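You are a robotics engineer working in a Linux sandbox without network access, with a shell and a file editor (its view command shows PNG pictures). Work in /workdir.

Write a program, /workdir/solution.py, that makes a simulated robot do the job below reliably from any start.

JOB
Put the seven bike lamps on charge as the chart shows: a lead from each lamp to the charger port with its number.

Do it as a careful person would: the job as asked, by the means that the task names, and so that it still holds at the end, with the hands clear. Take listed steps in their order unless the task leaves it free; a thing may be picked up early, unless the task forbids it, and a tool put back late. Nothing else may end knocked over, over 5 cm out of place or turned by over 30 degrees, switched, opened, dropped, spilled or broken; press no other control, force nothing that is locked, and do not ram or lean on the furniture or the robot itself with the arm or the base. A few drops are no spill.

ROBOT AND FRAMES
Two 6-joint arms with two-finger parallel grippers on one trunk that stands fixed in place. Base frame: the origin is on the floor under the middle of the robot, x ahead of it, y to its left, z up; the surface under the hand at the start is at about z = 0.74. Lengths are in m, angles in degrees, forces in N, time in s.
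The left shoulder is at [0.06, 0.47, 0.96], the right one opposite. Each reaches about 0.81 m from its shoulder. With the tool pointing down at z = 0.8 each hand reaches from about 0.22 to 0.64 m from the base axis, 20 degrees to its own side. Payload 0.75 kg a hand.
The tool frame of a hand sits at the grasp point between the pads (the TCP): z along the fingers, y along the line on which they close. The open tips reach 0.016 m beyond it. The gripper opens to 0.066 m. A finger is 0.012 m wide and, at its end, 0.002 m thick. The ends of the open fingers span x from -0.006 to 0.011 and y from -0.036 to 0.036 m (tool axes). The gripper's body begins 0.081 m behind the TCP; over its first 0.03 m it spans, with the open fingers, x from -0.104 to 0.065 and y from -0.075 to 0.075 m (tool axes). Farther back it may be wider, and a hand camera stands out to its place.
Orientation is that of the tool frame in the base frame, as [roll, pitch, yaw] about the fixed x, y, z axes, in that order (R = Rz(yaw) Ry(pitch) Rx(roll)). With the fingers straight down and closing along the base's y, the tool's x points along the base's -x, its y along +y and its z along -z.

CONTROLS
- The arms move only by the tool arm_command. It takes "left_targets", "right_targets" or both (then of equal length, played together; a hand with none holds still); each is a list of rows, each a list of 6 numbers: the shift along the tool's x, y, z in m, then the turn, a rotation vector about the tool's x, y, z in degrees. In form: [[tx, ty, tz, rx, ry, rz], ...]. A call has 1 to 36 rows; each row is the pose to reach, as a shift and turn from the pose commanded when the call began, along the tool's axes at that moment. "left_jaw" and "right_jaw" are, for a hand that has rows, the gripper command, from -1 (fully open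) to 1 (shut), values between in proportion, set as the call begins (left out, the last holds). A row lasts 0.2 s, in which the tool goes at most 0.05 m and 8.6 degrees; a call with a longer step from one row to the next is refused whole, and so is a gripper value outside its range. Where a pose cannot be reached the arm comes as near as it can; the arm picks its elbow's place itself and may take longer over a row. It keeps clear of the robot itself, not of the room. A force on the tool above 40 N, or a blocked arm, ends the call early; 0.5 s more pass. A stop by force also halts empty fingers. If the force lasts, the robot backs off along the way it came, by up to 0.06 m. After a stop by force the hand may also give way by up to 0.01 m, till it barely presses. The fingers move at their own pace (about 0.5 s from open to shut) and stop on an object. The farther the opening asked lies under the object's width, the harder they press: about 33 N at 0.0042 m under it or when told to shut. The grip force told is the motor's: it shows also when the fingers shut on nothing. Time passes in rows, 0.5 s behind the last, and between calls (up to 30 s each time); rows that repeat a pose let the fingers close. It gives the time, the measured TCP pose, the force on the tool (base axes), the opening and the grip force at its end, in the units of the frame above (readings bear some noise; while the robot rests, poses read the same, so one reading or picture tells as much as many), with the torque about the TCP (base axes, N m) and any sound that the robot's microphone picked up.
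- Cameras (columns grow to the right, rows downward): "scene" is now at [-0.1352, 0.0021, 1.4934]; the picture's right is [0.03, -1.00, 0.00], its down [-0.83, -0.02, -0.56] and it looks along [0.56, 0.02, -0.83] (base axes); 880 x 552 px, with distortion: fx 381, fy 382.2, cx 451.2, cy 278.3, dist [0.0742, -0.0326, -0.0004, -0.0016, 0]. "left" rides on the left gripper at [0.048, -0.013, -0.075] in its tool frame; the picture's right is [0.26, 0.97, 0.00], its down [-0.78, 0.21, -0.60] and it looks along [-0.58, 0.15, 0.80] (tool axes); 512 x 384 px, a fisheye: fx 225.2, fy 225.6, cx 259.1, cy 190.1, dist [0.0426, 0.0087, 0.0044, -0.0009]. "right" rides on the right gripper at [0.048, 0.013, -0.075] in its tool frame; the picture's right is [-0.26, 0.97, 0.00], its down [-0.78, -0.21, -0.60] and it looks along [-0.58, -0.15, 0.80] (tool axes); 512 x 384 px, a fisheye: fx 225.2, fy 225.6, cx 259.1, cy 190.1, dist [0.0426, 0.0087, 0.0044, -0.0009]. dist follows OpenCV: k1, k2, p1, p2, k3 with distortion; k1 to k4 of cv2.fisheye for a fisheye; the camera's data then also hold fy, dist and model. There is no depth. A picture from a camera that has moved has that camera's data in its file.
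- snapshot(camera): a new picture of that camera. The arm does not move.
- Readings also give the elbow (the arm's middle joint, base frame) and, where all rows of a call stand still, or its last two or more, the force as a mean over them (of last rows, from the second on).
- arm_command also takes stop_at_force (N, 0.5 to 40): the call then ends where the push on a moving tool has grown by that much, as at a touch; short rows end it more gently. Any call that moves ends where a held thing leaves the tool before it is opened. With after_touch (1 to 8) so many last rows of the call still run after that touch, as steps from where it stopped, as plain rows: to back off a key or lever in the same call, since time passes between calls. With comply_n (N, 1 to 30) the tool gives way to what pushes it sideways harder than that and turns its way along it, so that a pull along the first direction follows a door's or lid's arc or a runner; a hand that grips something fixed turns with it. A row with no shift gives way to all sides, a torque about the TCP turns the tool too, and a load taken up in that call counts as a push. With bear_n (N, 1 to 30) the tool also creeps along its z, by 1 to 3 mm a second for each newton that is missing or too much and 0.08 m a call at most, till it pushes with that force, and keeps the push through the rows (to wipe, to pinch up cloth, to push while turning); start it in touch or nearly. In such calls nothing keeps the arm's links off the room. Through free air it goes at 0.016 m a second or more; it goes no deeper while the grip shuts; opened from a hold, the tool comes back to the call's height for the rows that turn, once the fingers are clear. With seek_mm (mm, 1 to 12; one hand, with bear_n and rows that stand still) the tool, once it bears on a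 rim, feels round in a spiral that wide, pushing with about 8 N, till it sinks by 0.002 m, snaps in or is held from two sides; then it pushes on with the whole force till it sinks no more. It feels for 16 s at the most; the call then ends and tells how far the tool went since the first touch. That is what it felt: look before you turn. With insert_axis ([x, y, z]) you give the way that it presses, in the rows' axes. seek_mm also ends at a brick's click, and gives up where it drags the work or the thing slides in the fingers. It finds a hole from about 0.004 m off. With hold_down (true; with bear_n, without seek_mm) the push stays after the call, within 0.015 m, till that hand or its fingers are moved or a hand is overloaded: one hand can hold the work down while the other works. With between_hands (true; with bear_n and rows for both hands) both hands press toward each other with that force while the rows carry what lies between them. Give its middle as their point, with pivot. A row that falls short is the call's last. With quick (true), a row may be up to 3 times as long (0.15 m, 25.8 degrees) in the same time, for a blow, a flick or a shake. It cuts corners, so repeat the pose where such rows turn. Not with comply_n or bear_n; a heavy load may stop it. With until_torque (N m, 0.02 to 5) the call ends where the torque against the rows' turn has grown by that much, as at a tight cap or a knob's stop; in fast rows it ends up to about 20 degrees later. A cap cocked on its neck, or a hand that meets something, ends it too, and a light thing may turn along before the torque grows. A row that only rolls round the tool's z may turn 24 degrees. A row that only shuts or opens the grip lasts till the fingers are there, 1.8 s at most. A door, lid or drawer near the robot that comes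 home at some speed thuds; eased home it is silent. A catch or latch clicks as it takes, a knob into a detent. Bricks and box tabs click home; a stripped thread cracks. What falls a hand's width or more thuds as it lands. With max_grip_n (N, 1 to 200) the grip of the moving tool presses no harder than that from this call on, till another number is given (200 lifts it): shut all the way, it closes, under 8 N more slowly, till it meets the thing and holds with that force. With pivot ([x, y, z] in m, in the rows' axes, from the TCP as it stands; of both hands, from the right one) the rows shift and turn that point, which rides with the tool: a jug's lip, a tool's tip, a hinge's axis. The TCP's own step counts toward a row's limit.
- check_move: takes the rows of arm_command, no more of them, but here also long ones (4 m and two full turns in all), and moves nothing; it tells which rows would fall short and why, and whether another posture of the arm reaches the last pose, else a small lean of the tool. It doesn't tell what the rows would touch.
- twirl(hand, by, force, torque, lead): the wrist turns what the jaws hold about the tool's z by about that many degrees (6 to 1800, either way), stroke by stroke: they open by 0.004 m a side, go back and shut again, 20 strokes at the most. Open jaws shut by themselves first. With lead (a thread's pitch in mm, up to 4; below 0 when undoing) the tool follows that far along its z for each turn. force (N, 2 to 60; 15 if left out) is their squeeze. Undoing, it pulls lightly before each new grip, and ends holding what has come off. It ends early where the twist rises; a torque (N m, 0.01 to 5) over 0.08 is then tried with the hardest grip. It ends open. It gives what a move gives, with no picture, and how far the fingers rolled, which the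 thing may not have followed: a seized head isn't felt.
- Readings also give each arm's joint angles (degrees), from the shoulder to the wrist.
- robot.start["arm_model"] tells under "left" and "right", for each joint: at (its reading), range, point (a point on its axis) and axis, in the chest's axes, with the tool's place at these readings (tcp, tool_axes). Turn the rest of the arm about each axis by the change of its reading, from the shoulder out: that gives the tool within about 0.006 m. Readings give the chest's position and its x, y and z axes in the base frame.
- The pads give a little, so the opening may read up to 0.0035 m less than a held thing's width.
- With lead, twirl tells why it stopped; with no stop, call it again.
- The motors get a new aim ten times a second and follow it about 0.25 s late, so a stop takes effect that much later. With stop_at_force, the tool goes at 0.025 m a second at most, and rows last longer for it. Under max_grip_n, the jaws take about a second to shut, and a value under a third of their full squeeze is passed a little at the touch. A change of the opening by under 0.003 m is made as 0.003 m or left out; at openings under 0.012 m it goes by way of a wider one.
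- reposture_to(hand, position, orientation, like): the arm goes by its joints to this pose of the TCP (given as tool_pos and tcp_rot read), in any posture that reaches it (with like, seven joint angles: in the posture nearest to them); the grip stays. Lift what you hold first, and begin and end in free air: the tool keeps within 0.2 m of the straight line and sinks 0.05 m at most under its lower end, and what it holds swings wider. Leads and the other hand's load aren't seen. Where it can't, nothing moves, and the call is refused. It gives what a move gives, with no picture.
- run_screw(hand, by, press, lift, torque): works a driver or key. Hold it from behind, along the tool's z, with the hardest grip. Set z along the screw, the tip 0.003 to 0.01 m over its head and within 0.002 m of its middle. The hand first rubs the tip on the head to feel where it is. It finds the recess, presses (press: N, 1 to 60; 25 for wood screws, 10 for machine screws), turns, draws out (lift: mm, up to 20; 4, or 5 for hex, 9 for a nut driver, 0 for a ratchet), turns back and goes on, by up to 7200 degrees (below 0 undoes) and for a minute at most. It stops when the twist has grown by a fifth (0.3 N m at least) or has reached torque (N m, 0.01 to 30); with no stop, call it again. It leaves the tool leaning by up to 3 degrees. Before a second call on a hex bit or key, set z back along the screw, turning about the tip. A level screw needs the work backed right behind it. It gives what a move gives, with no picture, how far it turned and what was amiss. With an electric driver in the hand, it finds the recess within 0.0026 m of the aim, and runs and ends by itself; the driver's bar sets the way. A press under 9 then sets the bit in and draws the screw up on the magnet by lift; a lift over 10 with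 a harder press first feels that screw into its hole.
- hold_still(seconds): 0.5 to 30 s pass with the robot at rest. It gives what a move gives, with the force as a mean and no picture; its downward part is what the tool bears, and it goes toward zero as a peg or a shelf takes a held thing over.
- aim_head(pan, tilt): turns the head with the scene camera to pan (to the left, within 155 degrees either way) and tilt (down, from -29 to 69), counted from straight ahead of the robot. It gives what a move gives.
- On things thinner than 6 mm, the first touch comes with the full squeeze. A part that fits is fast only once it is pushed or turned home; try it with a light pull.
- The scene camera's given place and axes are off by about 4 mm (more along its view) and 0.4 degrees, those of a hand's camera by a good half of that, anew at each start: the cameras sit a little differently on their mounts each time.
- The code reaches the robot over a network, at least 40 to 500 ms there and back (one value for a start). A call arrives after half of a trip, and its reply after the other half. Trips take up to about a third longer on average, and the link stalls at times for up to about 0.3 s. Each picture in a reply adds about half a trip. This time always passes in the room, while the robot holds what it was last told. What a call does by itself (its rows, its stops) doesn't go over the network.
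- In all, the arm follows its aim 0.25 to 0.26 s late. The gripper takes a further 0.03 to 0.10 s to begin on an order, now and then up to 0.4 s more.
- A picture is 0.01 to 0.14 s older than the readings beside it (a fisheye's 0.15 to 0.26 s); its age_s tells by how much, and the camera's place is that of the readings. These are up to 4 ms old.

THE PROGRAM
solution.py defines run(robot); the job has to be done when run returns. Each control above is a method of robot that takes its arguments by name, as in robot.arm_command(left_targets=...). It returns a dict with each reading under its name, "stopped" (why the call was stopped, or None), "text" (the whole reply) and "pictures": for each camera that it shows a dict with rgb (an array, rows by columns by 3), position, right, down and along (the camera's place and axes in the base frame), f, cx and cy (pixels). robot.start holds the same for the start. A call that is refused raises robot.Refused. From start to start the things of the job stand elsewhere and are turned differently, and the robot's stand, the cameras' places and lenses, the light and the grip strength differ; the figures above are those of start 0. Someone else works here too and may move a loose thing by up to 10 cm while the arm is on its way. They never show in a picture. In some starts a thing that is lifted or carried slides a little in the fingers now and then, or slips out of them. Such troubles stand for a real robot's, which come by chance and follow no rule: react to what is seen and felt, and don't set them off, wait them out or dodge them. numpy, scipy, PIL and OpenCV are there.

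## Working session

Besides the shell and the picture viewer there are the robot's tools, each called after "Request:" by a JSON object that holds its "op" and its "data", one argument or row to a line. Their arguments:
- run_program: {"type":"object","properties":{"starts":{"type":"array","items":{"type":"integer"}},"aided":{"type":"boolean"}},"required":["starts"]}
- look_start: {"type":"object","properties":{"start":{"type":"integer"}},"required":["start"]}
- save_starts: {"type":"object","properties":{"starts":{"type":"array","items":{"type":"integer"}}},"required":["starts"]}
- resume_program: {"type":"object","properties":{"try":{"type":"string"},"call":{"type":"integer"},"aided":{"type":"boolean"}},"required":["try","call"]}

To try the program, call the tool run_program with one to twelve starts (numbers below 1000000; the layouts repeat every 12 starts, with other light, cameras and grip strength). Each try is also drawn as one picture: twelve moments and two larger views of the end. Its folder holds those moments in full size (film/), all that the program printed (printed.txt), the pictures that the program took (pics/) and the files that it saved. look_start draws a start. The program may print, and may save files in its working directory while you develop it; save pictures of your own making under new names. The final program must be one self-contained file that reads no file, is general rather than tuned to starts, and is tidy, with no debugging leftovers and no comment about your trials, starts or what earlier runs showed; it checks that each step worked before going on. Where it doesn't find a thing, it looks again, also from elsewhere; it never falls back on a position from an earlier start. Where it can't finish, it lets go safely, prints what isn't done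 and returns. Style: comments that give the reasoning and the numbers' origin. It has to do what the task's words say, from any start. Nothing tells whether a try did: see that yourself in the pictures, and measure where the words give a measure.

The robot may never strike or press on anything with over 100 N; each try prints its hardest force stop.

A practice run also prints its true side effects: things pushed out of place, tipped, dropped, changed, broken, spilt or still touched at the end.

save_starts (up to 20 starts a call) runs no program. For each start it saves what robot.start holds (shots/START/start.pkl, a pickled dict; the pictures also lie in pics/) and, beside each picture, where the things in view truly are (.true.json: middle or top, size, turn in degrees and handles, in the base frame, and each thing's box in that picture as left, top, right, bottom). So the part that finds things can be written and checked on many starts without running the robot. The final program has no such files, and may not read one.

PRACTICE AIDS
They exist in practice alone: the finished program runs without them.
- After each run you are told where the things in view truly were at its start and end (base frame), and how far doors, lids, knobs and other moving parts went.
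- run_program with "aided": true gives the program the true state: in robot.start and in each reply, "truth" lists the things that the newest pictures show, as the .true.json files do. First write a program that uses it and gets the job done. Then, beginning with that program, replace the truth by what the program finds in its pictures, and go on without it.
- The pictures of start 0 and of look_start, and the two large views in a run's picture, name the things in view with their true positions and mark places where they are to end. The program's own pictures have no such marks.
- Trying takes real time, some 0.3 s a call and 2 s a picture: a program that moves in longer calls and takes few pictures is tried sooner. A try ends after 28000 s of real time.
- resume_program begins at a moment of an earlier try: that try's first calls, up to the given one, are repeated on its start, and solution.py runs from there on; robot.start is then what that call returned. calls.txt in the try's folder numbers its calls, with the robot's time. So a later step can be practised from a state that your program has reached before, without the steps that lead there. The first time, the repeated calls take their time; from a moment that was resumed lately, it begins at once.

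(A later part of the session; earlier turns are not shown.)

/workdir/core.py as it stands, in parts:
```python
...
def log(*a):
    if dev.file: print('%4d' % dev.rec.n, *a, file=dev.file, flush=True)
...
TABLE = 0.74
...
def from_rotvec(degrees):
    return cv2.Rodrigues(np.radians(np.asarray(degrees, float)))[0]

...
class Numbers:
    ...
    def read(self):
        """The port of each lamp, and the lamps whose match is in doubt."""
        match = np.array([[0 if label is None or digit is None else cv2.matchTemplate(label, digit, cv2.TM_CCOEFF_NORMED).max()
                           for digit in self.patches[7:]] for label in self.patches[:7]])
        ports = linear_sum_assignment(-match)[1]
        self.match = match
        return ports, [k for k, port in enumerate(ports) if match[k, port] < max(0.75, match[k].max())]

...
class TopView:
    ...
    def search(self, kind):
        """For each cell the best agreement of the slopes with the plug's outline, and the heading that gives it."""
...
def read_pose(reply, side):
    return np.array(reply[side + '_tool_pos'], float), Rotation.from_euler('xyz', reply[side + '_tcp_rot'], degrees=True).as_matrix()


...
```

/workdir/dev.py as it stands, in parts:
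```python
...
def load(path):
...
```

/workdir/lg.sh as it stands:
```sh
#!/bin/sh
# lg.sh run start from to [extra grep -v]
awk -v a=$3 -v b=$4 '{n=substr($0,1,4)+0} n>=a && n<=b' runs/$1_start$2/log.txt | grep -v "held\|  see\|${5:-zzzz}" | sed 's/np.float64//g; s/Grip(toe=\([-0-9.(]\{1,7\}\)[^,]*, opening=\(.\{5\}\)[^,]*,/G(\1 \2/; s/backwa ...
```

View /tmp/a.png

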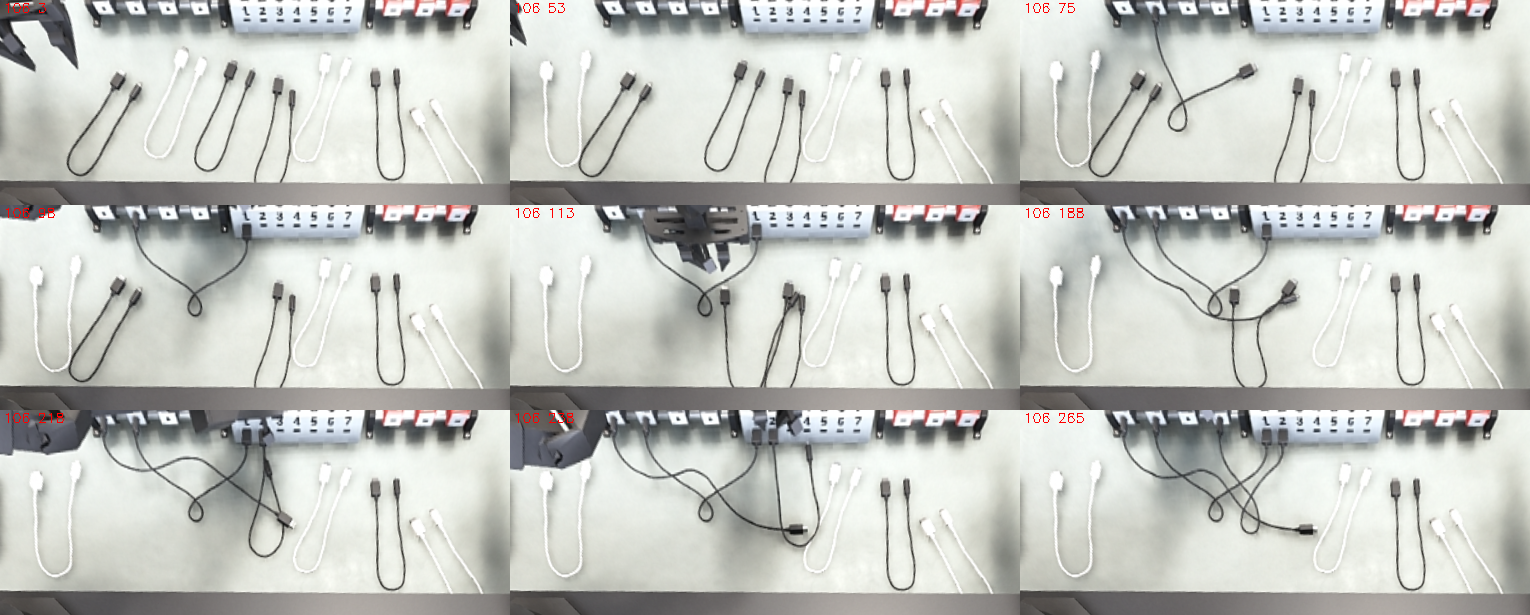

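```bash
cd /workdir && cat > land.py <<'E'
import glob,re,numpy as np,sys
def nums(s): return [np.array(list(map(float,g.split()))) for g in re.findall(r'\[([-0-9.e+ ]+)\]',s)]
MATE={'black wide':'round','round':'black wide','white wide':'small flat','small flat':'white wide'}
rows=[]
for d in sorted(sum((glob.glob('runs/%s_*'%r) for r in sys.argv[1:]),[])):
    L=open(d+'/log.txt').read().split('\n')
    for i,l in enumerate(L):
        m=re.search(r'HOIST (.*) ([\d.]+) True',l)
        if not m: continue
        kind=m[1]; place=nums([x for x in L[:i] if ' spot ' in x][-1])[0]
        hv=[x for x in L[:i] if ' hover ' in x][-1]; frm=nums(hv)[1]; hand=hv.split()[2]
        gap=float([x for x in L[:i] if ' take ' in x][-1].split()[-1])
        bad=any('STOP' in x or 'HEARD' in x or 'SHORT' in x for x in L[i+1:i+3])
        side=-1 if 'wide' in kind else 1
        got=None
        for x in L[i+1:]:
            if 'moved '+MATE[kind] in x:
                a,b=nums(x)[:2]
                if abs(a[0]-place[0]+35)<12 and abs(abs(a[1]-place[1])-55)<16 and a[2]==0: got=b; break
        if got is None: continue
        rows.append((kind,d[-3:],l[:4],hand[0],m[2],gap,frm[1],place,got-place*[1,1,0],bad))
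for r in sorted(rows,key=lambda r:(r[0],r[7][1]-r[6])):
    print('%-10s %s %s %s less %s g%4.1f from y %4.0f to (%3.0f,%4.0f,%3.0f) travel %4.0f partner d (%4.0f,%4.0f,%4.0f) %s'%(*r[:7],*r[7],r[7][1]-r[6],*r[8],'BAD' if r[9] else ''))
E
python land.py 022
```

```text
black wide 102  204 l less 0 g16.9 from y  353 to (400,  72,  0) travel -281 partner d ( -24,  17,  18) 
black wide 112  191 l less 0 g16.6 from y  333 to (406,  72,  0) travel -261 partner d (  11,-139, -13) 
black wide 106  107 l less 0 g16.8 from y  364 to (396, 168,  0) travel -196 partner d ( -16,-121, -16) 
black wide 104  229 l less 0 g16.7 from y  361 to (440, 228,  0) travel -133 partner d (  43, 114, -38) 
black wide 113   77 l less 0 g16.7 from y   52 to (422, -24,  0) travel  -76 partner d (  40, -93,  -6) 
black wide 103   52 l less 0 g16.8 from y  139 to (414,  72,  0) travel  -67 partner d (  22, -61,  -6) 
black wide 108  204 l less 0 g16.4 from y  290 to (402, 240,  0) travel  -50 partner d ( -56,-101, -32) 
black wide 105  177 l less 0 g17.7 from y   76 to (444,  84,  0) travel    8 partner d ( -27, -46,  12) 
black wide 104  433 l less 0 g16.7 from y   53 to (400,  72,  0) travel   19 partner d (  25,-130, -23) 
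black wide 111  196 l less 0 g16.8 from y   37 to (442,  60,  0) travel   23 partner d ( -44, -72, -10) 
black wide 112   83 l less 0 g17.0 from y  162 to (446, 192,  0) travel   30 partner d (   1,-112, -29) BAD
black wide 103   71 l less 0 g16.8 from y  136 to (434, 180,  0) travel   44 partner d (  31,-128, -29) 
black wide 113  252 r less 0 g17.0 from y   -2 to (402,  48,  0) travel   50 partner d ( -49, -68,   1) 
black wide 109  110 l less 0 g16.8 from y   43 to (406, 120,  0) travel   77 partner d ( -28, -53,   8) 
black wide 113   92 l less 0 g16.7 from y  148 to (442, 228,  0) travel   80 partner d (  44,-107,  -6) 
black wide 106  358 l less 0 g16.8 from y   36 to (436, 132,  0) travel   96 partner d (  21, -92, -12) 
black wide 108   58 l less 0 g16.8 from y  128 to (442, 228,  0) travel  100 partner d (  40, -87,  -1) 
black wide 112  289 r less 0 g16.6 from y -119 to (406,  48,  0) travel  167 partner d (  22, -86,  -4) 
black wide 111  182 r less 0 g16.8 from y -138 to (402,  36,  0) travel  174 partner d (  77, -69,   0) 
black wide 112  272 r less 0 g17.0 from y -127 to (406,  48,  0) travel  175 partner d (  22, -86,  -4) BAD
black wide 109  218 r less 0 g16.8 from y -129 to (406,  48,  0) travel  177 partner d (  26, -59,  -1) 
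black wide 104  389 r less 0 g16.7 from y -131 to (400,  48,  0) travel  179 partner d (  34,-110, -20) 
black wide 110  147 r less 0 g16.8 from y -149 to (403,  36,  0) travel  185 partner d (  28, -56,   3) 
black wide 106  333 r less 0 g16.8 from y -149 to (396,  36,  0) travel  185 partner d (  69, -63,  -3) 
black wide 103  235 r less 0 g16.8 from y -150 to (394,  36,  0) travel  186 partner d (  26, -51,  -1) 
black wide 107  205 r less 0 g16.7 from y -159 to (394,  36,  0) travel  195 partner d ( -25,-135, -33) 
black wide 113  377 r less 0 g16.7 from y -154 to (402,  48,  0) travel  202 partner d ( -38, -28,  31) 
black wide 102  267 r less 0 g16.9 from y -160 to (400,  48,  0) travel  208 partner d ( -30,-119, -32) 
black wide 108  359 r less 0 g16.8 from y -163 to (402,  48,  0) travel  211 partner d ( -93, -90, -58) 
black wide 105  161 r less 0 g16.8 from y -145 to (404,  72, 35) travel  217 partner d (  30,-117,   9) 
round      105  300 l less 0 g10.5 from y  345 to (404,  12,  0) travel -333 partner d ( -26, 115,-131) 
round      104   89 l less 0 g10.2 from y  318 to (440, 168,  0) travel -150 partner d ( -51,  75,   7) 
round      111  364 l less 0 g10.6 from y  361 to (442, 336,  0) travel  -25 partner d (  22, 114,  17) 
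round      111   58 l less 0 g10.6 from y  283 to (422, 360,  0) travel   77 partner d ( -53,  56,  -2) 
small flat 108  535 l less 0 g11.9 from y  484 to (402, -36,  0) travel -520 partner d (  30, 134,  22) 
small flat 104  639 l less 0 g14.3 from y  481 to (400, -36,  0) travel -517 partner d (   0,  -1,  -8) BAD
small flat 111  526 l less 0 g12.0 from y  471 to (402, -36,  0) travel -507 partner d (  15,  44,  -3) 
small flat 105  521 l less 0 g11.9 from y  467 to (404, -36,  0) travel -503 partner d (  18, 168,  42) 
small flat 110  433 l less 0 g12.0 from y  464 to (403, -36,  0) travel -500 partner d ( -12, 176,  29) 
small flat 113  598 l less 0 g11.9 from y  465 to (402, -24,  0) travel -489 partner d ( -10, 167,  31) 
small flat 102  448 l less 0 g12.0 from y  465 to (400, -24,  0) travel -489 partner d (  -9, 190,  25) 
small flat 106  550 l less 0 g11.8 from y  448 to (396, -36,  0) travel -484 partner d (   3, 195,  41) 
small flat 112  548 l less 0 g11.8 from y  454 to (406, -24,  0) travel -478 partner d (  74, 105,  60) 
small flat 104  684 l less 0 g 8.8 from y  238 to (400, -36,  0) travel -274 partner d ( -20, -21, -28) 
small flat 106  625 r less 0 g11.8 from y    3 to (436,-264,  0) travel -267 partner d (  13, -30, -91) 
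small flat 104  751 r less 0 g 8.8 from y   91 to (440,-108,  0) travel -199 partner d (  -5,  -5,  -7) 
small flat 104  779 r less 0 g 8.8 from y   39 to (400,-120,  0) travel -159 partner d ( -22,  76, -48) BAD
small flat 104  654 l less 0 g12.2 from y  122 to (400, -36,  0) travel -158 partner d (   0,  -1,  -8) BAD
small flat 112  562 r less 0 g14.4 from y  -27 to (446,-144,  0) travel -117 partner d (  20, 128, 107) 
small flat 113  660 r less 0 g 2.7 from y  -29 to (422,-144,  0) travel -115 partner d ( -32,  24,  98) 
small flat 109  481 r less 0 g11.9 from y  -88 to (446,-192,  0) travel -104 partner d ( -50,  24,  27) 
small flat 113   51 r less 0 g11.9 from y    2 to (442, -96,  0) travel  -98 partner d ( -11, 113,  29) 
small flat 104  737 l less 0 g11.9 from y   74 to (400, -24,  0) travel  -98 partner d (   2,  16, -60) 
small flat 112  686 r less 0 g11.8 from y  -84 to (406,-180,  0) travel  -96 partner d ( -23, 139,  13) 
small flat 109  465 l less 0 g11.9 from y  -35 to (406, -96,-35) travel  -61 partner d ( -53,  98, -30) 
small flat 104  765 l less 0 g13.6 from y   -3 to (400, -36,  0) travel  -33 partner d ( -19,  25, -57) 
small flat 113  644 l less 0 g 2.7 from y   -5 to (402, -24,  0) travel  -19 partner d (  11,  22,  32) 
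small flat 112  703 r less 0 g 7.7 from y -181 to (406, -84,  0) travel   97 partner d (  10,  34, -10) 
small flat 112  575 r less 0 g14.4 from y -144 to (406, -36,  0) travel  108 partner d (  33,  72,  32) 
small flat 112  669 r less 0 g 8.0 from y -231 to (406, -84,  0) travel  147 partner d (  21,  55, -20) 
small flat 106  662 r less 0 g16.0 from y -264 to (416,-108,  0) travel  156 partner d (   9,  33, -51) 
small flat 106  685 r less 0 g12.0 from y -268 to (416,-108,  0) travel  160 partner d (   9,  33, -51) 
small flat 104  723 r less 0 g 8.8 from y -207 to (400, -36,  0) travel  171 partner d ( -20, -21, -28) 
small flat 102   47 l less 0 g12.0 from y  265 to (440, 468,  0) travel  203 partner d ( -28,  63,  -4) 
small flat 104  214 l less 0 g 2.0 from y  252 to (440, 480, 35) travel  228 partner d (  44, -42,   2) 
small flat 103   37 l less 0 g11.8 from y  232 to (434, 468,  0) travel  236 partner d (  -5,  89,  10) 
small flat 112   37 l less 0 g11.8 from y  226 to (446, 468,  0) travel  242 partner d ( -54,  30, -11) 
small flat 111   37 l less 0 g12.0 from y  205 to (442, 468,  0) travel  263 partner d ( -27, 106,  28) 
small flat 104   37 l less 0 g11.9 from y  212 to (440, 480,  0) travel  268 partner d ( -38,  50,  21) 
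small flat 113   37 l less 0 g11.9 from y  196 to (442, 468,  0) travel  272 partner d ( -44, 109,  31) 
small flat 105   37 l less 0 g11.7 from y  188 to (444, 468, 35) travel  280 partner d (   5,  77,  19) 
small flat 107   37 l less 0 g11.9 from y  187 to (434, 468,  0) travel  281 partner d (  11, 109,  11) 
small flat 108   37 l less 0 g11.9 from y  183 to (442, 468,  0) travel  285 partner d ( -45, 173,  30) 
white wide 107  386 l less 0 g16.7 from y  576 to (394, -12,  0) travel -588 partner d (  -6, -13,   2) 
white wide 103  487 l less 0 g16.8 from y  558 to (394,  12,  0) travel -546 partner d (  -3, -33,  -2) 
white wide 109  446 l less 0 g16.8 from y  526 to (406,   0,  0) travel -526 partner d (  16, -35, -22) 
white wide 112  624 r less 0 g17.0 from y  -23 to (446,-204,  0) travel -181 partner d ( -30, -18,  20) 
white wide 102  479 l less 0 g16.9 from y  170 to (420,   0,  0) travel -170 partner d ( -23, -53, -17) 
white wide 112  656 r less 0 g17.0 from y  -40 to (446,-204,  0) travel -164 partner d ( -79, -29,  28) 
white wide 106  565 l less 0 g17.0 from y  159 to (396,   0,  0) travel -159 partner d ( -36,   3,  33) 
white wide 113  162 r less 0 g16.7 from y   15 to (402,-144,  0) travel -159 partner d ( -29,-135, -39) 
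white wide 110  448 l less 0 g16.8 from y  138 to (403,   0,  0) travel -138 partner d (  -4, -48,   3) 
white wide 105  536 l less 0 g 4.1 from y  132 to (404,   0,  0) travel -132 partner d (  36,-113,   0) 
white wide 113  627 l less 0 g17.3 from y  143 to (402,  12,  0) travel -131 partner d ( -17, -17,  -8) 
white wide 113  613 l less 0 g17.0 from y  143 to (402,  12,  0) travel -131 partner d ( -17, -17,  -8) BAD
white wide 108  548 l less 0 g 4.9 from y  100 to (402,  12,  0) travel  -88 partner d (   8, -59,   0) 
white wide 112  595 r less 0 g16.6 from y   37 to (446, -24,  0) travel  -61 partner d ( -18, -80,  21) 
white wide 110  306 r less 0 g16.8 from y -171 to (443,-192,  0) travel  -21 partner d ( -39,  29, -11) 
white wide 107  416 l less 0 g16.7 from y   -8 to (414, -24,  0) travel  -16 partner d ( -27, -31,  -8) 
white wide 112  760 r less 0 g16.6 from y  -50 to (446, -36,  0) travel   14 partner d ( -36, -49,  38) 
white wide 103  358 r less 0 g16.8 from y  -49 to (394, -12,  0) travel   37 partner d (  22,-140, -13) 
white wide 102  334 r less 0 g16.9 from y  -74 to (400, -24,  0) travel   50 partner d ( -26,-113, -40) 
white wide 112  471 r less 0 g 1.9 from y -223 to (426,-108,  0) travel  115 partner d (  19,-102,  -9) 
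white wide 112  391 r less 0 g 3.8 from y -103 to (406,  12,  0) travel  115 partner d ( -43, -70,  -6) 
white wide 102  510 r less 0 g16.9 from y -159 to (400,   0,  0) travel  159 partner d (   3,-115,  -7) 
white wide 112  641 r less 0 g16.6 from y -201 to (426, -36,  0) travel  165 partner d ( -14,-183, -12) 
white wide 112  258 l less 0 g 4.8 from y  348 to (446, 528,  0) travel  180 partner d (  -0, -74,  20) 
white wide 110   37 l less 0 g16.8 from y  240 to (443, 528,  0) travel  288 partner d (  18, -65,  -9) 
white wide 106   47 l less 0 g16.8 from y  237 to (436, 528,  0) travel  291 partner d (  23, -81, -12) 
```

```bash
cd /workdir && cat > land2.py <<'E'
import glob,re,numpy as np,sys,pickle,dev as D
from core import read_pose,from_rotvec,TABLE
def nums(s): return [np.array(list(map(float,g.split()))) for g in re.findall(r'\[([-0-9.e+ ]+)\]',s)]
MATE={'black wide':'round','round':'black wide','white wide':'small flat','small flat':'white wide'}
rows=[]
for d in sorted(sum((glob.glob('runs/%s_*'%r) for r in sys.argv[1:]),[])):
    L=open(d+'/log.txt').read().split('\n'); Rec=D.load(d)
    for i,l in enumerate(L):
        m=re.search(r'HOIST (.*) ([\d.]+) True',l)
        if not m: continue
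        kind=m[1]; place=nums([x for x in L[:i] if ' spot ' in x][-1])[0]
        hv=[x for x in L[:i] if ' hover ' in x][-1]; frm=nums(hv)[1]; hand=hv.split()[2]
        cl=[x for x in L[:i] if ' clear ' in x][-1]; lean=float(re.search(r'lean=(\d+)',cl)[1])
        gap=float([x for x in L[:i] if ' take ' in x][-1].split()[-1])
        bad=any('STOP' in x or 'HEARD' in x or 'SHORT' in x for x in L[i+1:i+3])
        if bad or 'backward=True' in cl or not (abs(gap-{'black wide':16.8,'white wide':16.8,'round':10.4,'small flat':11.9}[kind])<0.7): continue
        got=None
        for x in L[i+1:i+14]:
            if 'moved '+MATE[kind] in x:
                a,b=nums(x)[:2]
                if abs(a[0]-place[0]+35)<12 and abs(abs(a[1]-place[1])-55)<16 and a[2]==0: got=b; break
        if got is None: continue
        k=int(l[:4]); poses=[]
        for e in Rec[k:k+3]:
            if e[0]!='arm_command': break
            rw=np.array(e[1][hand+'_targets']); p,R=read_pose(e[2],hand)
            R0=R@from_rotvec(rw[-1,3:]).T; p0=p-R0@rw[-1,:3]
            poses+=[(p0+R0@r[:3],R0@from_rotvec(r[3:])) for r in rw]
        z=np.array([p[2] for p,_ in poses])-TABLE
        j=max(np.nonzero(z>0.40)[0]); p,R=poses[j]
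        nose=R@np.array([-np.cos(np.radians(lean)),0,np.sin(np.radians(lean))])
        rows.append((kind,d[-3:],k,hand[0],frm[1],place,got,p*1000,nose))
    del Rec
pickle.dump(rows,open('/tmp/land.pkl','wb'))
for r in sorted(rows,key=lambda r:(r[0],r[8][1])):
    print('%-10s %s %4d %s travel %4.0f to y %4.0f nose (%5.2f %5.2f %5.2f) got-tcp (%4.0f,%4.0f) got-place (%4.0f %4.0f %4.0f)'%(*r[:4],r[5][1]-r[4],r[5][1],*r[8],*(r[6][:2]-r[7][:2]),*(r[6]-r[5]*[1,1,0])))
E
python land2.py 022
```

```text
black wide 112  191 l travel -261 to y   72 nose ( 0.72 -0.32  0.62) got-tcp ( -15, -54) got-place (  11 -139  -13)
black wide 113   77 l travel  -76 to y  -24 nose ( 0.42 -0.27  0.87) got-tcp (   4,   7) got-place (  40  -93   -6)
black wide 106  358 l travel   96 to y  132 nose ( 0.76 -0.22  0.61) got-tcp ( -15,  -5) got-place (  21  -92  -12)
black wide 111  196 l travel   23 to y   60 nose ( 0.59 -0.22  0.78) got-tcp ( -62,  24) got-place ( -44  -72  -10)
black wide 104  433 l travel   19 to y   72 nose ( 0.55 -0.16  0.82) got-tcp (  -8, -39) got-place (  25 -130  -23)
black wide 106  107 l travel -196 to y  168 nose ( 0.76 -0.13  0.64) got-tcp ( -50, -37) got-place ( -16 -121  -16)
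black wide 102  204 l travel -281 to y   72 nose ( 0.55 -0.12  0.83) got-tcp ( -65,  99) got-place ( -24   17   18)
black wide 109  110 l travel   77 to y  120 nose ( 0.73 -0.02  0.69) got-tcp ( -55,  39) got-place ( -28  -53    8)
black wide 104  229 l travel -133 to y  228 nose ( 0.80 -0.02  0.60) got-tcp (  11, 207) got-place (  43  114  -38)
black wide 107  205 r travel  195 to y   36 nose ( 0.58 -0.01  0.81) got-tcp ( -70, -53) got-place ( -25 -135  -33)
black wide 103   71 l travel   44 to y  180 nose ( 0.86 -0.00  0.51) got-tcp (  -3, -33) got-place (  31 -128  -29)
black wide 104  389 r travel  179 to y   48 nose ( 0.68  0.01  0.73) got-tcp ( -12,  -5) got-place (  34 -110  -20)
black wide 103  235 r travel  186 to y   36 nose ( 0.79  0.02  0.61) got-tcp ( -15,  44) got-place (  26  -51   -1)
black wide 113   92 l travel   80 to y  228 nose ( 0.86  0.02  0.52) got-tcp (   7, -18) got-place (  44 -107   -6)
black wide 108   58 l travel  100 to y  228 nose ( 0.93  0.04  0.36) got-tcp (  12,  -8) got-place (  40  -87   -1)
black wide 112  289 r travel  167 to y   48 nose ( 0.74  0.05  0.67) got-tcp (  -7,  -2) got-place (  22  -86   -4)
black wide 106  333 r travel  185 to y   36 nose ( 0.74  0.05  0.67) got-tcp (  23,  25) got-place (  69  -63   -3)
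black wide 108  204 l travel  -50 to y  240 nose ( 0.95  0.06  0.29) got-tcp ( -81, -23) got-place ( -56 -101  -32)
black wide 113  252 r travel   50 to y   48 nose ( 0.73  0.13  0.67) got-tcp ( -80,  20) got-place ( -49  -68    1)
black wide 111  182 r travel  174 to y   36 nose ( 0.79  0.15  0.59) got-tcp (  42,  20) got-place (  77  -69    0)
black wide 102  267 r travel  208 to y   48 nose ( 0.80  0.15  0.58) got-tcp ( -65, -24) got-place ( -30 -119  -32)
black wide 109  218 r travel  177 to y   48 nose ( 0.73  0.17  0.66) got-tcp (  11,  11) got-place (  26  -59   -1)
black wide 110  147 r travel  185 to y   36 nose ( 0.74  0.18  0.65) got-tcp (   4,  25) got-place (  28  -56    3)
black wide 113  377 r travel  202 to y   48 nose ( 0.77  0.22  0.60) got-tcp ( -66,  65) got-place ( -38  -28   31)
black wide 105  161 r travel  217 to y   72 nose ( 0.72  0.35  0.60) got-tcp (  -1, -29) got-place (  30 -117    9)
round      104   89 l travel -150 to y  168 nose ( 0.82 -0.57  0.11) got-tcp ( -84,  -5) got-place ( -51   75    7)
round      111  364 l travel  -25 to y  336 nose ( 0.99 -0.02  0.14) got-tcp ( -14,  24) got-place (  22  114   17)
round      111   58 l travel   77 to y  360 nose ( 1.00 -0.00  0.07) got-tcp ( -85, -34) got-place ( -53   56   -2)
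round      105  300 l travel -333 to y   12 nose ( 0.79  0.04  0.62) got-tcp ( -59,  23) got-place ( -26  115 -131)
small flat 104  737 l travel  -98 to y  -24 nose ( 0.73 -0.47  0.50) got-tcp ( -29, -58) got-place (   2   16  -60)
small flat 109  465 l travel  -61 to y  -96 nose ( 0.70 -0.38  0.60) got-tcp ( -75,  19) got-place ( -53   98  -30)
small flat 112  686 r travel  -96 to y -180 nose ( 0.85 -0.14  0.50) got-tcp ( -50,  54) got-place ( -23  139   13)
small flat 103   37 l travel  236 to y  468 nose ( 0.98 -0.13  0.14) got-tcp ( -45,   3) got-place (  -5   89   10)
small flat 102   47 l travel  203 to y  468 nose ( 0.98 -0.11  0.19) got-tcp ( -62, -20) got-place ( -28   63   -4)
small flat 107   37 l travel  281 to y  468 nose ( 0.99 -0.09  0.11) got-tcp ( -33,  14) got-place (  11  109   11)
small flat 111  526 l travel -507 to y  -36 nose ( 0.54 -0.03  0.84) got-tcp ( -12, -30) got-place (  15   44   -3)
small flat 106  550 l travel -484 to y  -36 nose ( 0.62 -0.01  0.78) got-tcp ( -36, 106) got-place (   3  195   41)
small flat 105  521 l travel -503 to y  -36 nose ( 0.65 -0.01  0.76) got-tcp ( -12,  73) got-place (  18  168   42)
small flat 113  598 l travel -489 to y  -24 nose ( 0.56 -0.00  0.83) got-tcp ( -44,  84) got-place ( -10  167   31)
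small flat 110  433 l travel -500 to y  -36 nose ( 0.55  0.02  0.84) got-tcp ( -49,  91) got-place ( -12  176   29)
small flat 112   37 l travel  242 to y  468 nose ( 0.98  0.02  0.20) got-tcp ( -85, -57) got-place ( -54   30  -11)
small flat 106  625 r travel -267 to y -264 nose ( 0.91  0.03  0.41) got-tcp ( -29,-110) got-place (  13  -30  -91)
small flat 112  548 l travel -478 to y  -24 nose ( 0.65  0.03  0.76) got-tcp (  46,  22) got-place (  74  105   60)
small flat 102  448 l travel -489 to y  -24 nose ( 0.58  0.06  0.81) got-tcp ( -52,  98) got-place (  -9  190   25)
small flat 111   37 l travel  263 to y  468 nose ( 0.97  0.11  0.23) got-tcp ( -63,  14) got-place ( -27  106   28)
small flat 108  535 l travel -520 to y  -36 nose ( 0.55  0.13  0.83) got-tcp (  -7,  30) got-place (  30  134   22)
small flat 106  685 r travel  160 to y -108 nose ( 0.71  0.25  0.66) got-tcp ( -38, -53) got-place (   9   33  -51)
small flat 113   51 r travel  -98 to y  -96 nose ( 0.73  0.29  0.61) got-tcp ( -37,  30) got-place ( -11  113   29)
white wide 113  627 l travel -131 to y   12 nose ( 0.38 -0.33  0.86) got-tcp ( -51,  81) got-place ( -17  -17   -8)
white wide 102  479 l travel -170 to y    0 nose ( 0.45 -0.28  0.85) got-tcp ( -65,  38) got-place ( -23  -53  -17)
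white wide 107  386 l travel -588 to y  -12 nose ( 0.40 -0.28  0.87) got-tcp ( -44,  66) got-place (  -6  -13    2)
white wide 109  446 l travel -526 to y    0 nose ( 0.40 -0.27  0.88) got-tcp (  -4,  61) got-place (  16  -35  -22)
white wide 110  448 l travel -138 to y    0 nose ( 0.37 -0.27  0.89) got-tcp ( -25,  40) got-place (  -4  -48    3)
white wide 106  565 l travel -159 to y    0 nose ( 0.41 -0.26  0.87) got-tcp ( -71,  93) got-place ( -36    3   33)
white wide 107  416 l travel  -16 to y  -24 nose ( 0.43 -0.22  0.88) got-tcp ( -60,  48) got-place ( -27  -31   -8)
white wide 103  487 l travel -546 to y   12 nose ( 0.44 -0.22  0.87) got-tcp ( -32,  59) got-place (  -3  -33   -2)
white wide 110   37 l travel  288 to y  528 nose ( 0.99 -0.05  0.09) got-tcp ( -20,  18) got-place (  18  -65   -9)
white wide 102  510 r travel  159 to y    0 nose ( 0.84 -0.03  0.54) got-tcp ( -30, -19) got-place (   3 -115   -7)
white wide 112  641 r travel  165 to y  -36 nose ( 0.86 -0.02  0.50) got-tcp ( -44,-102) got-place ( -14 -183  -12)
white wide 112  760 r travel   14 to y  -36 nose ( 0.89  0.03  0.45) got-tcp ( -65,  35) got-place ( -36  -49   38)
white wide 112  624 r travel -181 to y -204 nose ( 0.99  0.10  0.04) got-tcp ( -59,  65) got-place ( -30  -18   20)
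white wide 112  656 r travel -164 to y -204 nose ( 0.99  0.11  0.05) got-tcp (-110,  55) got-place ( -79  -29   28)
white wide 112  595 r travel  -61 to y  -24 nose ( 0.93  0.20  0.32) got-tcp ( -41,   1) got-place ( -18  -80   21)
white wide 103  358 r travel   37 to y  -12 nose ( 0.89  0.23  0.39) got-tcp ( -14, -46) got-place (  22 -140  -13)
white wide 102  334 r travel   50 to y  -24 nose ( 0.92  0.27  0.28) got-tcp ( -62, -20) got-place ( -26 -113  -40)
```

```bash
cd /workdir && echo 108; ./lg.sh 022 108 100 250 "DRIVE\| view " | cut -c1-170 | head -70; echo 113; awk '/CHECK/{f=1} f' runs/022_start113/log.txt | grep -v " view " | cut -c1-170 | head -45
```

```text
108
 106    HEARD snap
 106   SEEK snap [-9.4  0.   1.3] 13.5s
 109   sitting round 10 match 0.79 [ 0.3 -0.1  0.  -0.9 -1.8]
 111 plan [('b', 0.39, 1), ('b', 0.03, 4), ('b', -0.16, 2), ('w', -0.05, 6), ('w', -0.23, 7), ('w', 0.53, 5)]
 115    moved white wide [407.4 528.    0. ] [397.  640.7  30.1] 0.87
 115 ready? black wide [array([ 403.9,  384.9, -123.1]), array([ 421.3,  405.2, -110.7])] False True False
 115 -- shift ['black wide', 'round'] None t 188.6
 119 hover left black wide G(0.005 0.027 lean=18, False) match 0.69 [-0.5 -0.2 -1.3] at [ 403.3  384.7 -124.4] [0. 0.] [7, 8]
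 119    clear [44.3 36.1 23.6 12.4 10.8  6.7 70.3 59.3 38.1  0.   0.   0.   inf  inf  inf  inf  inf  inf  inf  inf  inf] G(0.016 0.032 lean=18, False)
 122 take off [-1.5  0.1  1.4] dz -0.9 gap 16.8
 122 spot 1.4 [442.4 288.    0. ]
 122 HOIST black wide 0 True
 130    moved white wide [397.  640.7  30.1] [393.4 634.6  39.5] 0.94
 132    moved small flat [443.9 468.4  -2. ] [453.1 485.    3.5] 0.94
 140    moved black wide [442.4 288.    0. ] [449.2 295.2 -11.1] 0.66
 140 ready? black wide [array([449.2, 295.2, -11.1]), array([407.4, 228. ,   0. ])] False False False
 140 == connect black wide socket 0 attempt 0 t 236.3 real 1121
 148 lean 0.32005453699625536 12
 150 hover left black wide G((0.0049 0.032 lean=12, False) match 0.63 [ 3.1 -5.1 -1.7] at [451.7 289.9 -13.5] [-13.8 -15.3] [8]
 150    clear [ 5.4  5.4  5.4  8.5  8.5  8.4 17.3 17.3 16.3] G((0.0049 0.032 lean=12, False)
 153 take off [-1.  -4.   0.5] dz -0.3 gap 16.4
 162   PROBE no [-1.7 -0.7 -0.4] 3.7s
 167   pull 1 [ 9.9 -2.3  0.5]
 175   SEEK no [-1.3 -0.9  0.4] 19.3s
 181   pull 1 [10.4 -1.2  7.8]
 189   PROBE no [-0.9 -0.1  0.2] 3.7s
 194   pull 1 [10.8 -1.1  8.8]
 202   SEEK no [ 0.2  1.7 -2.2] 18.8s
 204   pull 1 [11.5  0.9  4.9]
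 204 spot 1.6 [402.4 240.    0. ]
 204 HOIST black wide 0 True
 210 == connect black wide socket 0 attempt 1 t 375.3 real 1907
 212    moved round [418.6  45.3 -28.4] [396.6  -5.6 -27.2] 0.83
 212    moved black wide [402.4 240.    0. ] [396.7 242.9  -3.6] 0.83
 212    moved round [367.4 180.    0. ] [346.6 139.4 -31.7] 0.84
 212 lean 0.29791776961845423 12
 214 hover left black wide G((0.0049 0.032 lean=12, False) match 0.79 [ 0.8 -0.3 -1.2] at [397.4 242.6  -4.7] [0. 0.] [4, 7, 9, 17]
 214    clear [0.  0.  0.  0.  0.  0.  0.1 0.1 0.1] G((0.0049 0.032 lean=12, False)
 217 take off [-2.3  1.9  0.3] dz 0.1 gap 16.8
 226   PROBE no [-3.   1.2  0.2] 3.7s
 228    HEARD snap
 232   sitting black wide 0 match 0.79 [-0.1  0.2  0.  -0.8  0. ]
 234 == connect round socket 8 attempt 0 t 410.1 real 2070
 242    moved round [346.6 139.4 -31.7] [345.3 136.4 -11.8] 0.84
 242 lean 0.014725708310599616 16
 244 hover left round G((0.0066 0.025 lean=16, False) match 0.63 [ 0.5 -0.2  0.6] at [345.7 136.2 -11.2] [0. 0.] [11, 14]
 244    clear [49.8 41.9 25.5 30.3 24.6 14.3 14.7 12.5  8.2] G((0.0006 0.016 lean=16, False)
 247 take off [-3.3 -3.1 -1.4] dz 2.3 gap 10.5
 248    STOP left stopped in row 8 (left hand): the force on the tool passed its limit at 40 N (the readings are from after the 
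 248 spot 0.7 [346.4 188.    0. ]
 249    HEARD pop
113
 734 CHECK
 736   sitting small flat 13 match 0.94 [ 1.1  0.2 -0.  -1.1 -0.7]
 736   sitting small flat 12 match 0.93 [ 1. -0. -0. -1.  0.]
 738   sitting small flat 11 match 0.88 [ 0.5  0.7 -0.  -1.  -0.6]
 740   sitting white wide 6 match 0.95 [ 0.4 -0.2  0.  -0.9  0.8]
 740   sitting white wide 5 match 0.97 [ 0.6 -0.3  0.  -1.   1.1]
 740   sitting white wide 4 match 0.98 [ 0.4  0.1  0.  -0.9 -0.5]
 742   sitting black wide 3 match 0.62 [ 2.2  1.5  0.  -0.5 -6.5]
 742   sitting black wide 2 match 0.77 [ 0.5  0.4  0.  -0.9 -1.2]
 742   sitting black wide 1 match 0.62 [ 0.5  0.5  0.  -1.  -1.1]
 745   sitting black wide 0 match 0.45 [ 0.6 -0.7  0.1 -0.4 -2.4]
 747   sitting round 10 match 0.86 [ 1.2  0.2 -0.  -0.9  0.4]
 747   sitting round 9 match 0.84 [ 1.2  0.5  0.  -1.1  1.1]
 749   sitting round 8 match 0.85 [-0.  -0.2  0.  -1.  -0. ]
 749   sitting round 7 match 0.84 [ 0.1  0.3  0.  -0.9 -0.1]
 749 DOUBTFUL black wide 3
 751   sitting black wide 3 match 0.54 [ 2.2  1.8  0.1 -0.6 -5.9]
 754   regrip gap 0.0 [ 3.5  0.  13.9]
 755    HEARD pop
 757   sitting black wide 3 match 0.35 [ 2.   0.5  0.1 -0.7 -1.5]
 758 DOUBTFUL black wide 0
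 760   sitting black wide 0 match 0.79 [ 0.5  0.3  0.  -1.  -1. ]
 761 plan []
 761 == connect black wide socket 3 attempt 0 t 1373.5 real 6303
 761 CHECK
 764   sitting small flat 13 match 0.94 [ 0.4  0.4 -0.  -1.1 -0.8]
 764   sitting small flat 12 match 0.94 [ 1.   0.   0.  -1.   0.1]
 766   sitting small flat 11 match 0.91 [ 0.8  0.1 -0.  -1.  -0.1]
 768   sitting white wide 6 match 0.96 [ 0.7 -0.2  0.  -0.9  0.6]
 768   sitting white wide 5 match 0.98 [ 0.9 -0.3  0.  -1.   1.3]
 768   sitting white wide 4 match 0.98 [ 0.5 -0.   0.  -0.9  0.3]
 771   sitting black wide 2 match 0.41 [ 0.2  0.   0.  -1.1 -1.3]
 771   sitting black wide 1 match 0.57 [ 0.7  0.   0.1 -0.9 -2.2]
 771   sitting black wide 0 match 0.78 [ 0.5  0.4  0.  -1.  -0.7]
 773   sitting round 10 match 0.86 [ 1.1  0.4 -0.  -1.   0.3]
 773   sitting round 9 match 0.84 [ 0.8  0.3  0.  -1.   0.9]
 775   sitting round 8 match 0.84 [-2.5 -2.8  0.1 -0.8  1.2]
 775   sitting round 7 match 0.84 [-2.1 -1.8  0.  -1.   1.1]
 775 DOUBTFUL black wide 2
 777   sitting black wide 2 match 0.67 [ 0.3  0.7  0.1 -0.9 -0.7]
 797    moved black wide [508.3  13.1  -0.4] [512.9  18.5   5. ] 0.71
 797 lean inf 12
 797 -- shift ['black wide'] None t 1430.4
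 799 hover right black wide Grip(toe=-0.035, opening=0.027000000000000003, lean=26, backward=False) match 0.32 [-7.8 -0.9 -4.2] at [505.1  17.6   0.8] [0. 0.] [17]
 800 == connect black wide socket 3 attempt 1 t 1435.3 real 6485
```

```bash
cd /workdir && echo 105; awk '/CHECK/{f=1} f' runs/022_start105/log.txt | grep -v " view \|held\|  see" | cut -c1-150 | head -130
```

```text
105
 620 CHECK
 622   sitting small flat 13 match 0.94 [ 0.5 -0.2 -0.  -1.  -0.1]
 622   sitting small flat 12 match 0.94 [ 0.6 -0.2 -0.  -1.   0.3]
 624   sitting small flat 11 match 0.89 [ 0.6  0.1 -0.  -1.1 -1.8]
 626   sitting white wide 6 match 0.94 [ 5.8 -0.7  0.  -0.8 12.4]
 626   sitting white wide 5 match 0.97 [ 0.6 -0.2  0.  -0.9  0.9]
 626   sitting white wide 4 match 0.98 [ 0.7 -0.1 -0.  -1.  -0. ]
 628   sitting black wide 3 match 0.72 [ 3.4  0.7  0.1 -0.4 -5. ]
 628   sitting black wide 2 match 0.23 [ 1.1 -0.5 -0.  -1.2  1.9]
 628   sitting black wide 1 match 0.72 [ 2.8  0.4  0.   1.1 -2. ]
 631   sitting black wide 0 match 0.42 [ 0.1 -0.4  0.1 -0.9 -1.1]
 633   sitting round 10 match 0.85 [ 1.2  0.8 -0.  -1.  -0.8]
 633   sitting round 9 match 0.83 [ 1.5  0.8  0.  -0.9  0.5]
 635   sitting round 8 match 0.87 [-0.   0.4 -0.  -1.  -0. ]
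 635   sitting round 7 match 0.86 [ 0.7  0.5  0.  -1.   0.2]
 635 DOUBTFUL white wide 6
 638   sitting white wide 6 match 0.97 [ 6.5 -0.4 -0.  -1.1 12.5]
 640    HEARD pop
 641   regrip gap 0.0 [ 2.7  0.  11.2]
 644   sitting white wide 6 match 0.77 [ 9.3  1.  -0.2 -3.2  8. ]
 647   regrip gap 17.0 [ 8.2 -0.  13.3]
 648   pull 1 [ 9.3 -3.9  8.2]
 648 spot 0.9 [407.8 -28.    0. ]
 653 DOUBTFUL black wide 3
 656   sitting black wide 3 match 0.62 [ 1.9  1.2  0.2 -1.4 -5.2]
 659   regrip gap 0.0 [ 7.1  0.  17.4]
 662   sitting black wide 3 match 0.58 [ 4.2  0.6  0.  -1.4 -0.8]
 665   regrip gap 16.8 [ 5.9  0.  12.8]
 666   pull 1 [-4.1  0.   5.8]
 667    HEARD pop
 667   pull 6 [24.  18.2  9. ]
 667 spot 7.6 [407.8  32.    0. ]
 672 DOUBTFUL black wide 2
 674   sitting black wide 2 match 0.18 [ 1.4 -0.  -0.  -1.1  0.7]
 675 DOUBTFUL black wide 1
 677   sitting black wide 1 match 0.61 [ 1.6  1.1  0.1 -0.8 -0.7]
 678 DOUBTFUL black wide 0
 680   sitting black wide 0 match 0.76 [ 0.3  0.4  0.1 -0.9 -1.2]
 681 plan []
 681 == connect black wide socket 2 attempt 0 t 1148.5 real 5808
 681 CHECK
 684   sitting small flat 13 match 0.92 [ 0.3 -0.3  0.  -0.9 -0.1]
 684   sitting small flat 12 match 0.94 [ 0.6 -0.3 -0.  -1.   0.8]
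 686   sitting small flat 11 match 0.89 [ 0.4  0.3  0.  -1.1 -1.8]
 688   sitting white wide 5 match 0.96 [ 0.6 -0.2  0.  -0.9  0.3]
 688   sitting white wide 4 match 0.97 [ 0.9 -0.4  0.  -1.   1.6]
 691   sitting black wide 1 match 0.65 [ 1.9  0.4  0.1 -0.6 -0.4]
 691   sitting black wide 0 match 0.63 [ 0.  -0.   0.1 -0.7 -1.5]
 693   sitting round 10 match 0.85 [ 0.9  0.4  0.  -1.  -0.7]
 693   sitting round 9 match 0.82 [ 0.9  0.5  0.  -1.   0.8]
 695   sitting round 8 match 0.88 [-0.6  0.2  0.  -1.   0.1]
 695   sitting round 7 match 0.85 [ 0.3  0.4  0.  -0.9 -0. ]
 699    moved black wide [510.3  38.9  -0. ] [371.6 185.9 -81.2] 0.84
 699    moved black wide [407.8  32.    0. ] [427.1  -4.   -3.6] 0.66
 699    moved white wide [407.8 -28.    0. ] [413.9 -28.6  22.4] 0.91
 699 lean 1.215103673544505 20
 701 hover left black wide Grip(toe=np.float64(0.008), opening=0.032, lean=20, backward=False) match 0.56 [-0.4 -1.8 -1. ] at [371.2 184.1 -82.2] [0. 
 701    clear [0.  0.  0.  0.8 0.8 0.8 9.7 6.6 4.7] Grip(toe=np.float64(0.008), opening=0.032, lean=20, backward=False)
 704 take off [-5.2  6.2  2. ] dz -0.1 gap 16.8
 712    again [ 0.5 -1.3  0.2]
 714   PROBE no [0.8 3.7 0.9] 3.5s
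 716   pull 1 [12.6  4.7  3.7]
 718 spot 2.7 [395.8  68.    0. ]
 723 == connect black wide socket 2 attempt 1 t 1213.8 real 6196
 725    moved black wide [395.8  68.    0. ] [383.   71.7 -31.3] 0.86
 725 lean 1.0057367765649878 20
 727 hover left black wide Grip(toe=np.float64(0.008), opening=0.032, lean=20, backward=False) match 0.79 [-0.3 -0.1 -1.3] at [382.7  71.5 -32.5] [0. 
 727    clear [0. 0. 0. 0. 0. 0. 0. 0. 0.] Grip(toe=np.float64(0.008), opening=0.032, lean=20, backward=False)
 730 take off [-3.2 -2.4  1. ] dz 0.1 gap 17.0
 739   PROBE no [-2.4  0.1  0.1] 3.8s
 740    HEARD snap
 740   DRIVE 11 snap [-8.7  0.1 -0.2] [-9.3, -0.9, 5.9] up -0.0
 744   sitting black wide 2 match 0.70 [ 0.5  0.7  0.1 -0.8 -0.5]
 746 plan []
 746 == connect black wide socket 3 attempt 0 t 1247.6 real 6482
 748 lean 3.200395866889316 28
 750 hover left black wide Grip(toe=np.float64(0.008), opening=0.032, lean=28, backward=False) match 0.73 [-0.5 -0.2 -1.1] at [428.   -6.6  -1.7] [0. 
 750    clear [2.9 2.9 2.9 4.1 4.1 4.1 5.7 5.7 5.7] Grip(toe=np.float64(0.008), opening=0.032, lean=28, backward=False)
 753 take off [-6.6  4.   2.8] dz 0.6 gap 17.2
 762   PROBE no [-1.4  1.  -0.4] 3.8s
 763   DRIVE 11 no [-4.6  0.7 -0.4] [-13.3, 1.3, 8.3] up 0.3
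 764   DRIVE 14 no [-6.9  0.6 -0.5] [-17.4, 3.3, 9.6] up 0.2
 765   DRIVE 17 no [-7.   0.8 -0.4] [-22.9, 4.8, 12.1] up 0.1
 766    STOP left stopped in row 10 (left hand): the arm was blocked (hand on something outside); the commanded pose is now the 
 766   DRIVE 20 no [-6.5  0.3 -0.5] [-3.1, 4.2, 0.8] up 0.0
 767    STOP left stopped in row 6 (left hand): the arm was blocked (hand on something outside); the commanded pose is now the m
 767   DRIVE 23 no [-6.5  0.4 -0.3] [-2.3, 4.8, -4.0] up -0.1
 768    STOP left stopped in row 5 (left hand): the arm was blocked (hand on something outside); the commanded pose is now the m
 768   DRIVE 26 no [-6.7  0.4 -0.1] [-1.0, 1.6, -1.3] up -0.1
 772   sitting black wide 3 match 0.63 [ 1.5  0.4  0.2 -1.1  0.9]
 775   regrip gap 16.8 [ 8.1  0.  14.7]
 776    HEARD snap
 776   DRIVE 11 snap [-8.8  0.5  0.2] [-14.5, 5.0, 7.4] up 0.0
 780   sitting black wide 3 match 0.67 [ 0.5  0.5  0.  -1.   0.8]
 782 plan []
 782 == connect white wide socket 6 attempt 0 t 1302.5 real 6759
 784    moved white wide [414.1 -28.6  21.5] [411.3 -32.8  33.4] 0.84
 784 lean 0.0 16
 787 hover right white wide Grip(toe=np.float64(0.00668980551792397), opening=0.032, lean=16, backward=False) match 0.96 [-1.4 -0.   1.1] at [409.9 -3
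 787    clear [0. 0. 0. 0. 0. 0. 0. 0. 0.] Grip(toe=np.float64(0.00668980551792397), opening=0.032, lean=16, backward=False)
 790 take off [0.7 3.9 0.3] dz -0.5 gap 16.8
 799   PROBE no [-1.7 -0.6  0.8] 3.9s
 800    HEARD snap
 800   DRIVE 11 snap [-8.3 -0.1  0.4] [-10.3, -0.4, -1.7] up -0.7
 804   sitting white wide 6 match 0.98 [ 0.3 -0.3  0.  -0.7  1.6]
 806 plan []
 806 CHECK
 808   sitting small flat 13 match 0.94 [ 0.5 -0.5  0.  -0.9 -0.1]
 808   sitting small flat 12 match 0.93 [ 0.9 -0.6 -0.  -1.   0.5]
 810   sitting small flat 11 match 0.89 [ 0.7  0.1  0.  -1.  -1.3]
 812   sitting white wide 6 match 0.96 [-0.1 -0.3  0.  -0.6  1.4]
 812   sitting white wide 5 match 0.98 [ 0.7 -0.2  0.  -1.   0.9]
 812   sitting white wide 4 match 0.98 [ 0.7 -0.4  0.  -1.1  1.7]
 814   sitting black wide 3 match 0.67 [ 0.5  0.   0.1 -1.2 -0.4]
 814   sitting black wide 2 match 0.74 [ 0.3  0.5  0.  -0.8 -0.6]
 814   sitting black wide 1 match 0.62 [ 2.6  0.6  0.  -0.1 -1.9]
 817   sitting black wide 0 match 0.35 [-0.1  0.2  0.1 -0.8 -1.2]
 819   sitting round 10 match 0.85 [ 1.   0.4  0.  -1.  -0.7]
 819   sitting round 9 match 0.81 [ 0.7  0.4  0.  -1.   1.1]
 821   sitting round 8 match 0.87 [-0.5  0.3  0.  -0.9  0. ]
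 821   sitting round 7 match 0.86 [ 0.5  0.   0.  -1.1  2.2]
 821 DOUBTFUL black wide 1
 823   sitting black wide 1 match 0.43 [ 1.9  1.4  0.1 -1.3 -1.8]
 826   regrip gap 16.8 [ 5.7 -0.  12.3]
 827   DRIVE 11 no [-7.   0.4  0.2] [-11.9, -0.2, 1.7] up 0.0
 828   DRIVE 14 no [-7.3  0.6  0.4] [-18.2, 3.9, 4.8] up 0.1
 829   DRIVE 17 no [-7.8  0.7  0.7] [-20.9, 4.8, 7.8] up 0.5
 830   DRIVE 20 no [-8.1  0.7  0.9] [-21.9, 2.0, 2.8] up 1.0
 831   DRIVE 23 no [-9.3  0.7  1. ] [-24.9, 1.1, 8.1] up 1.7
 832   DRIVE 26 no [-8.8  0.3  0.8] [-3.7, 1.6, 5.2] up 2.5
```

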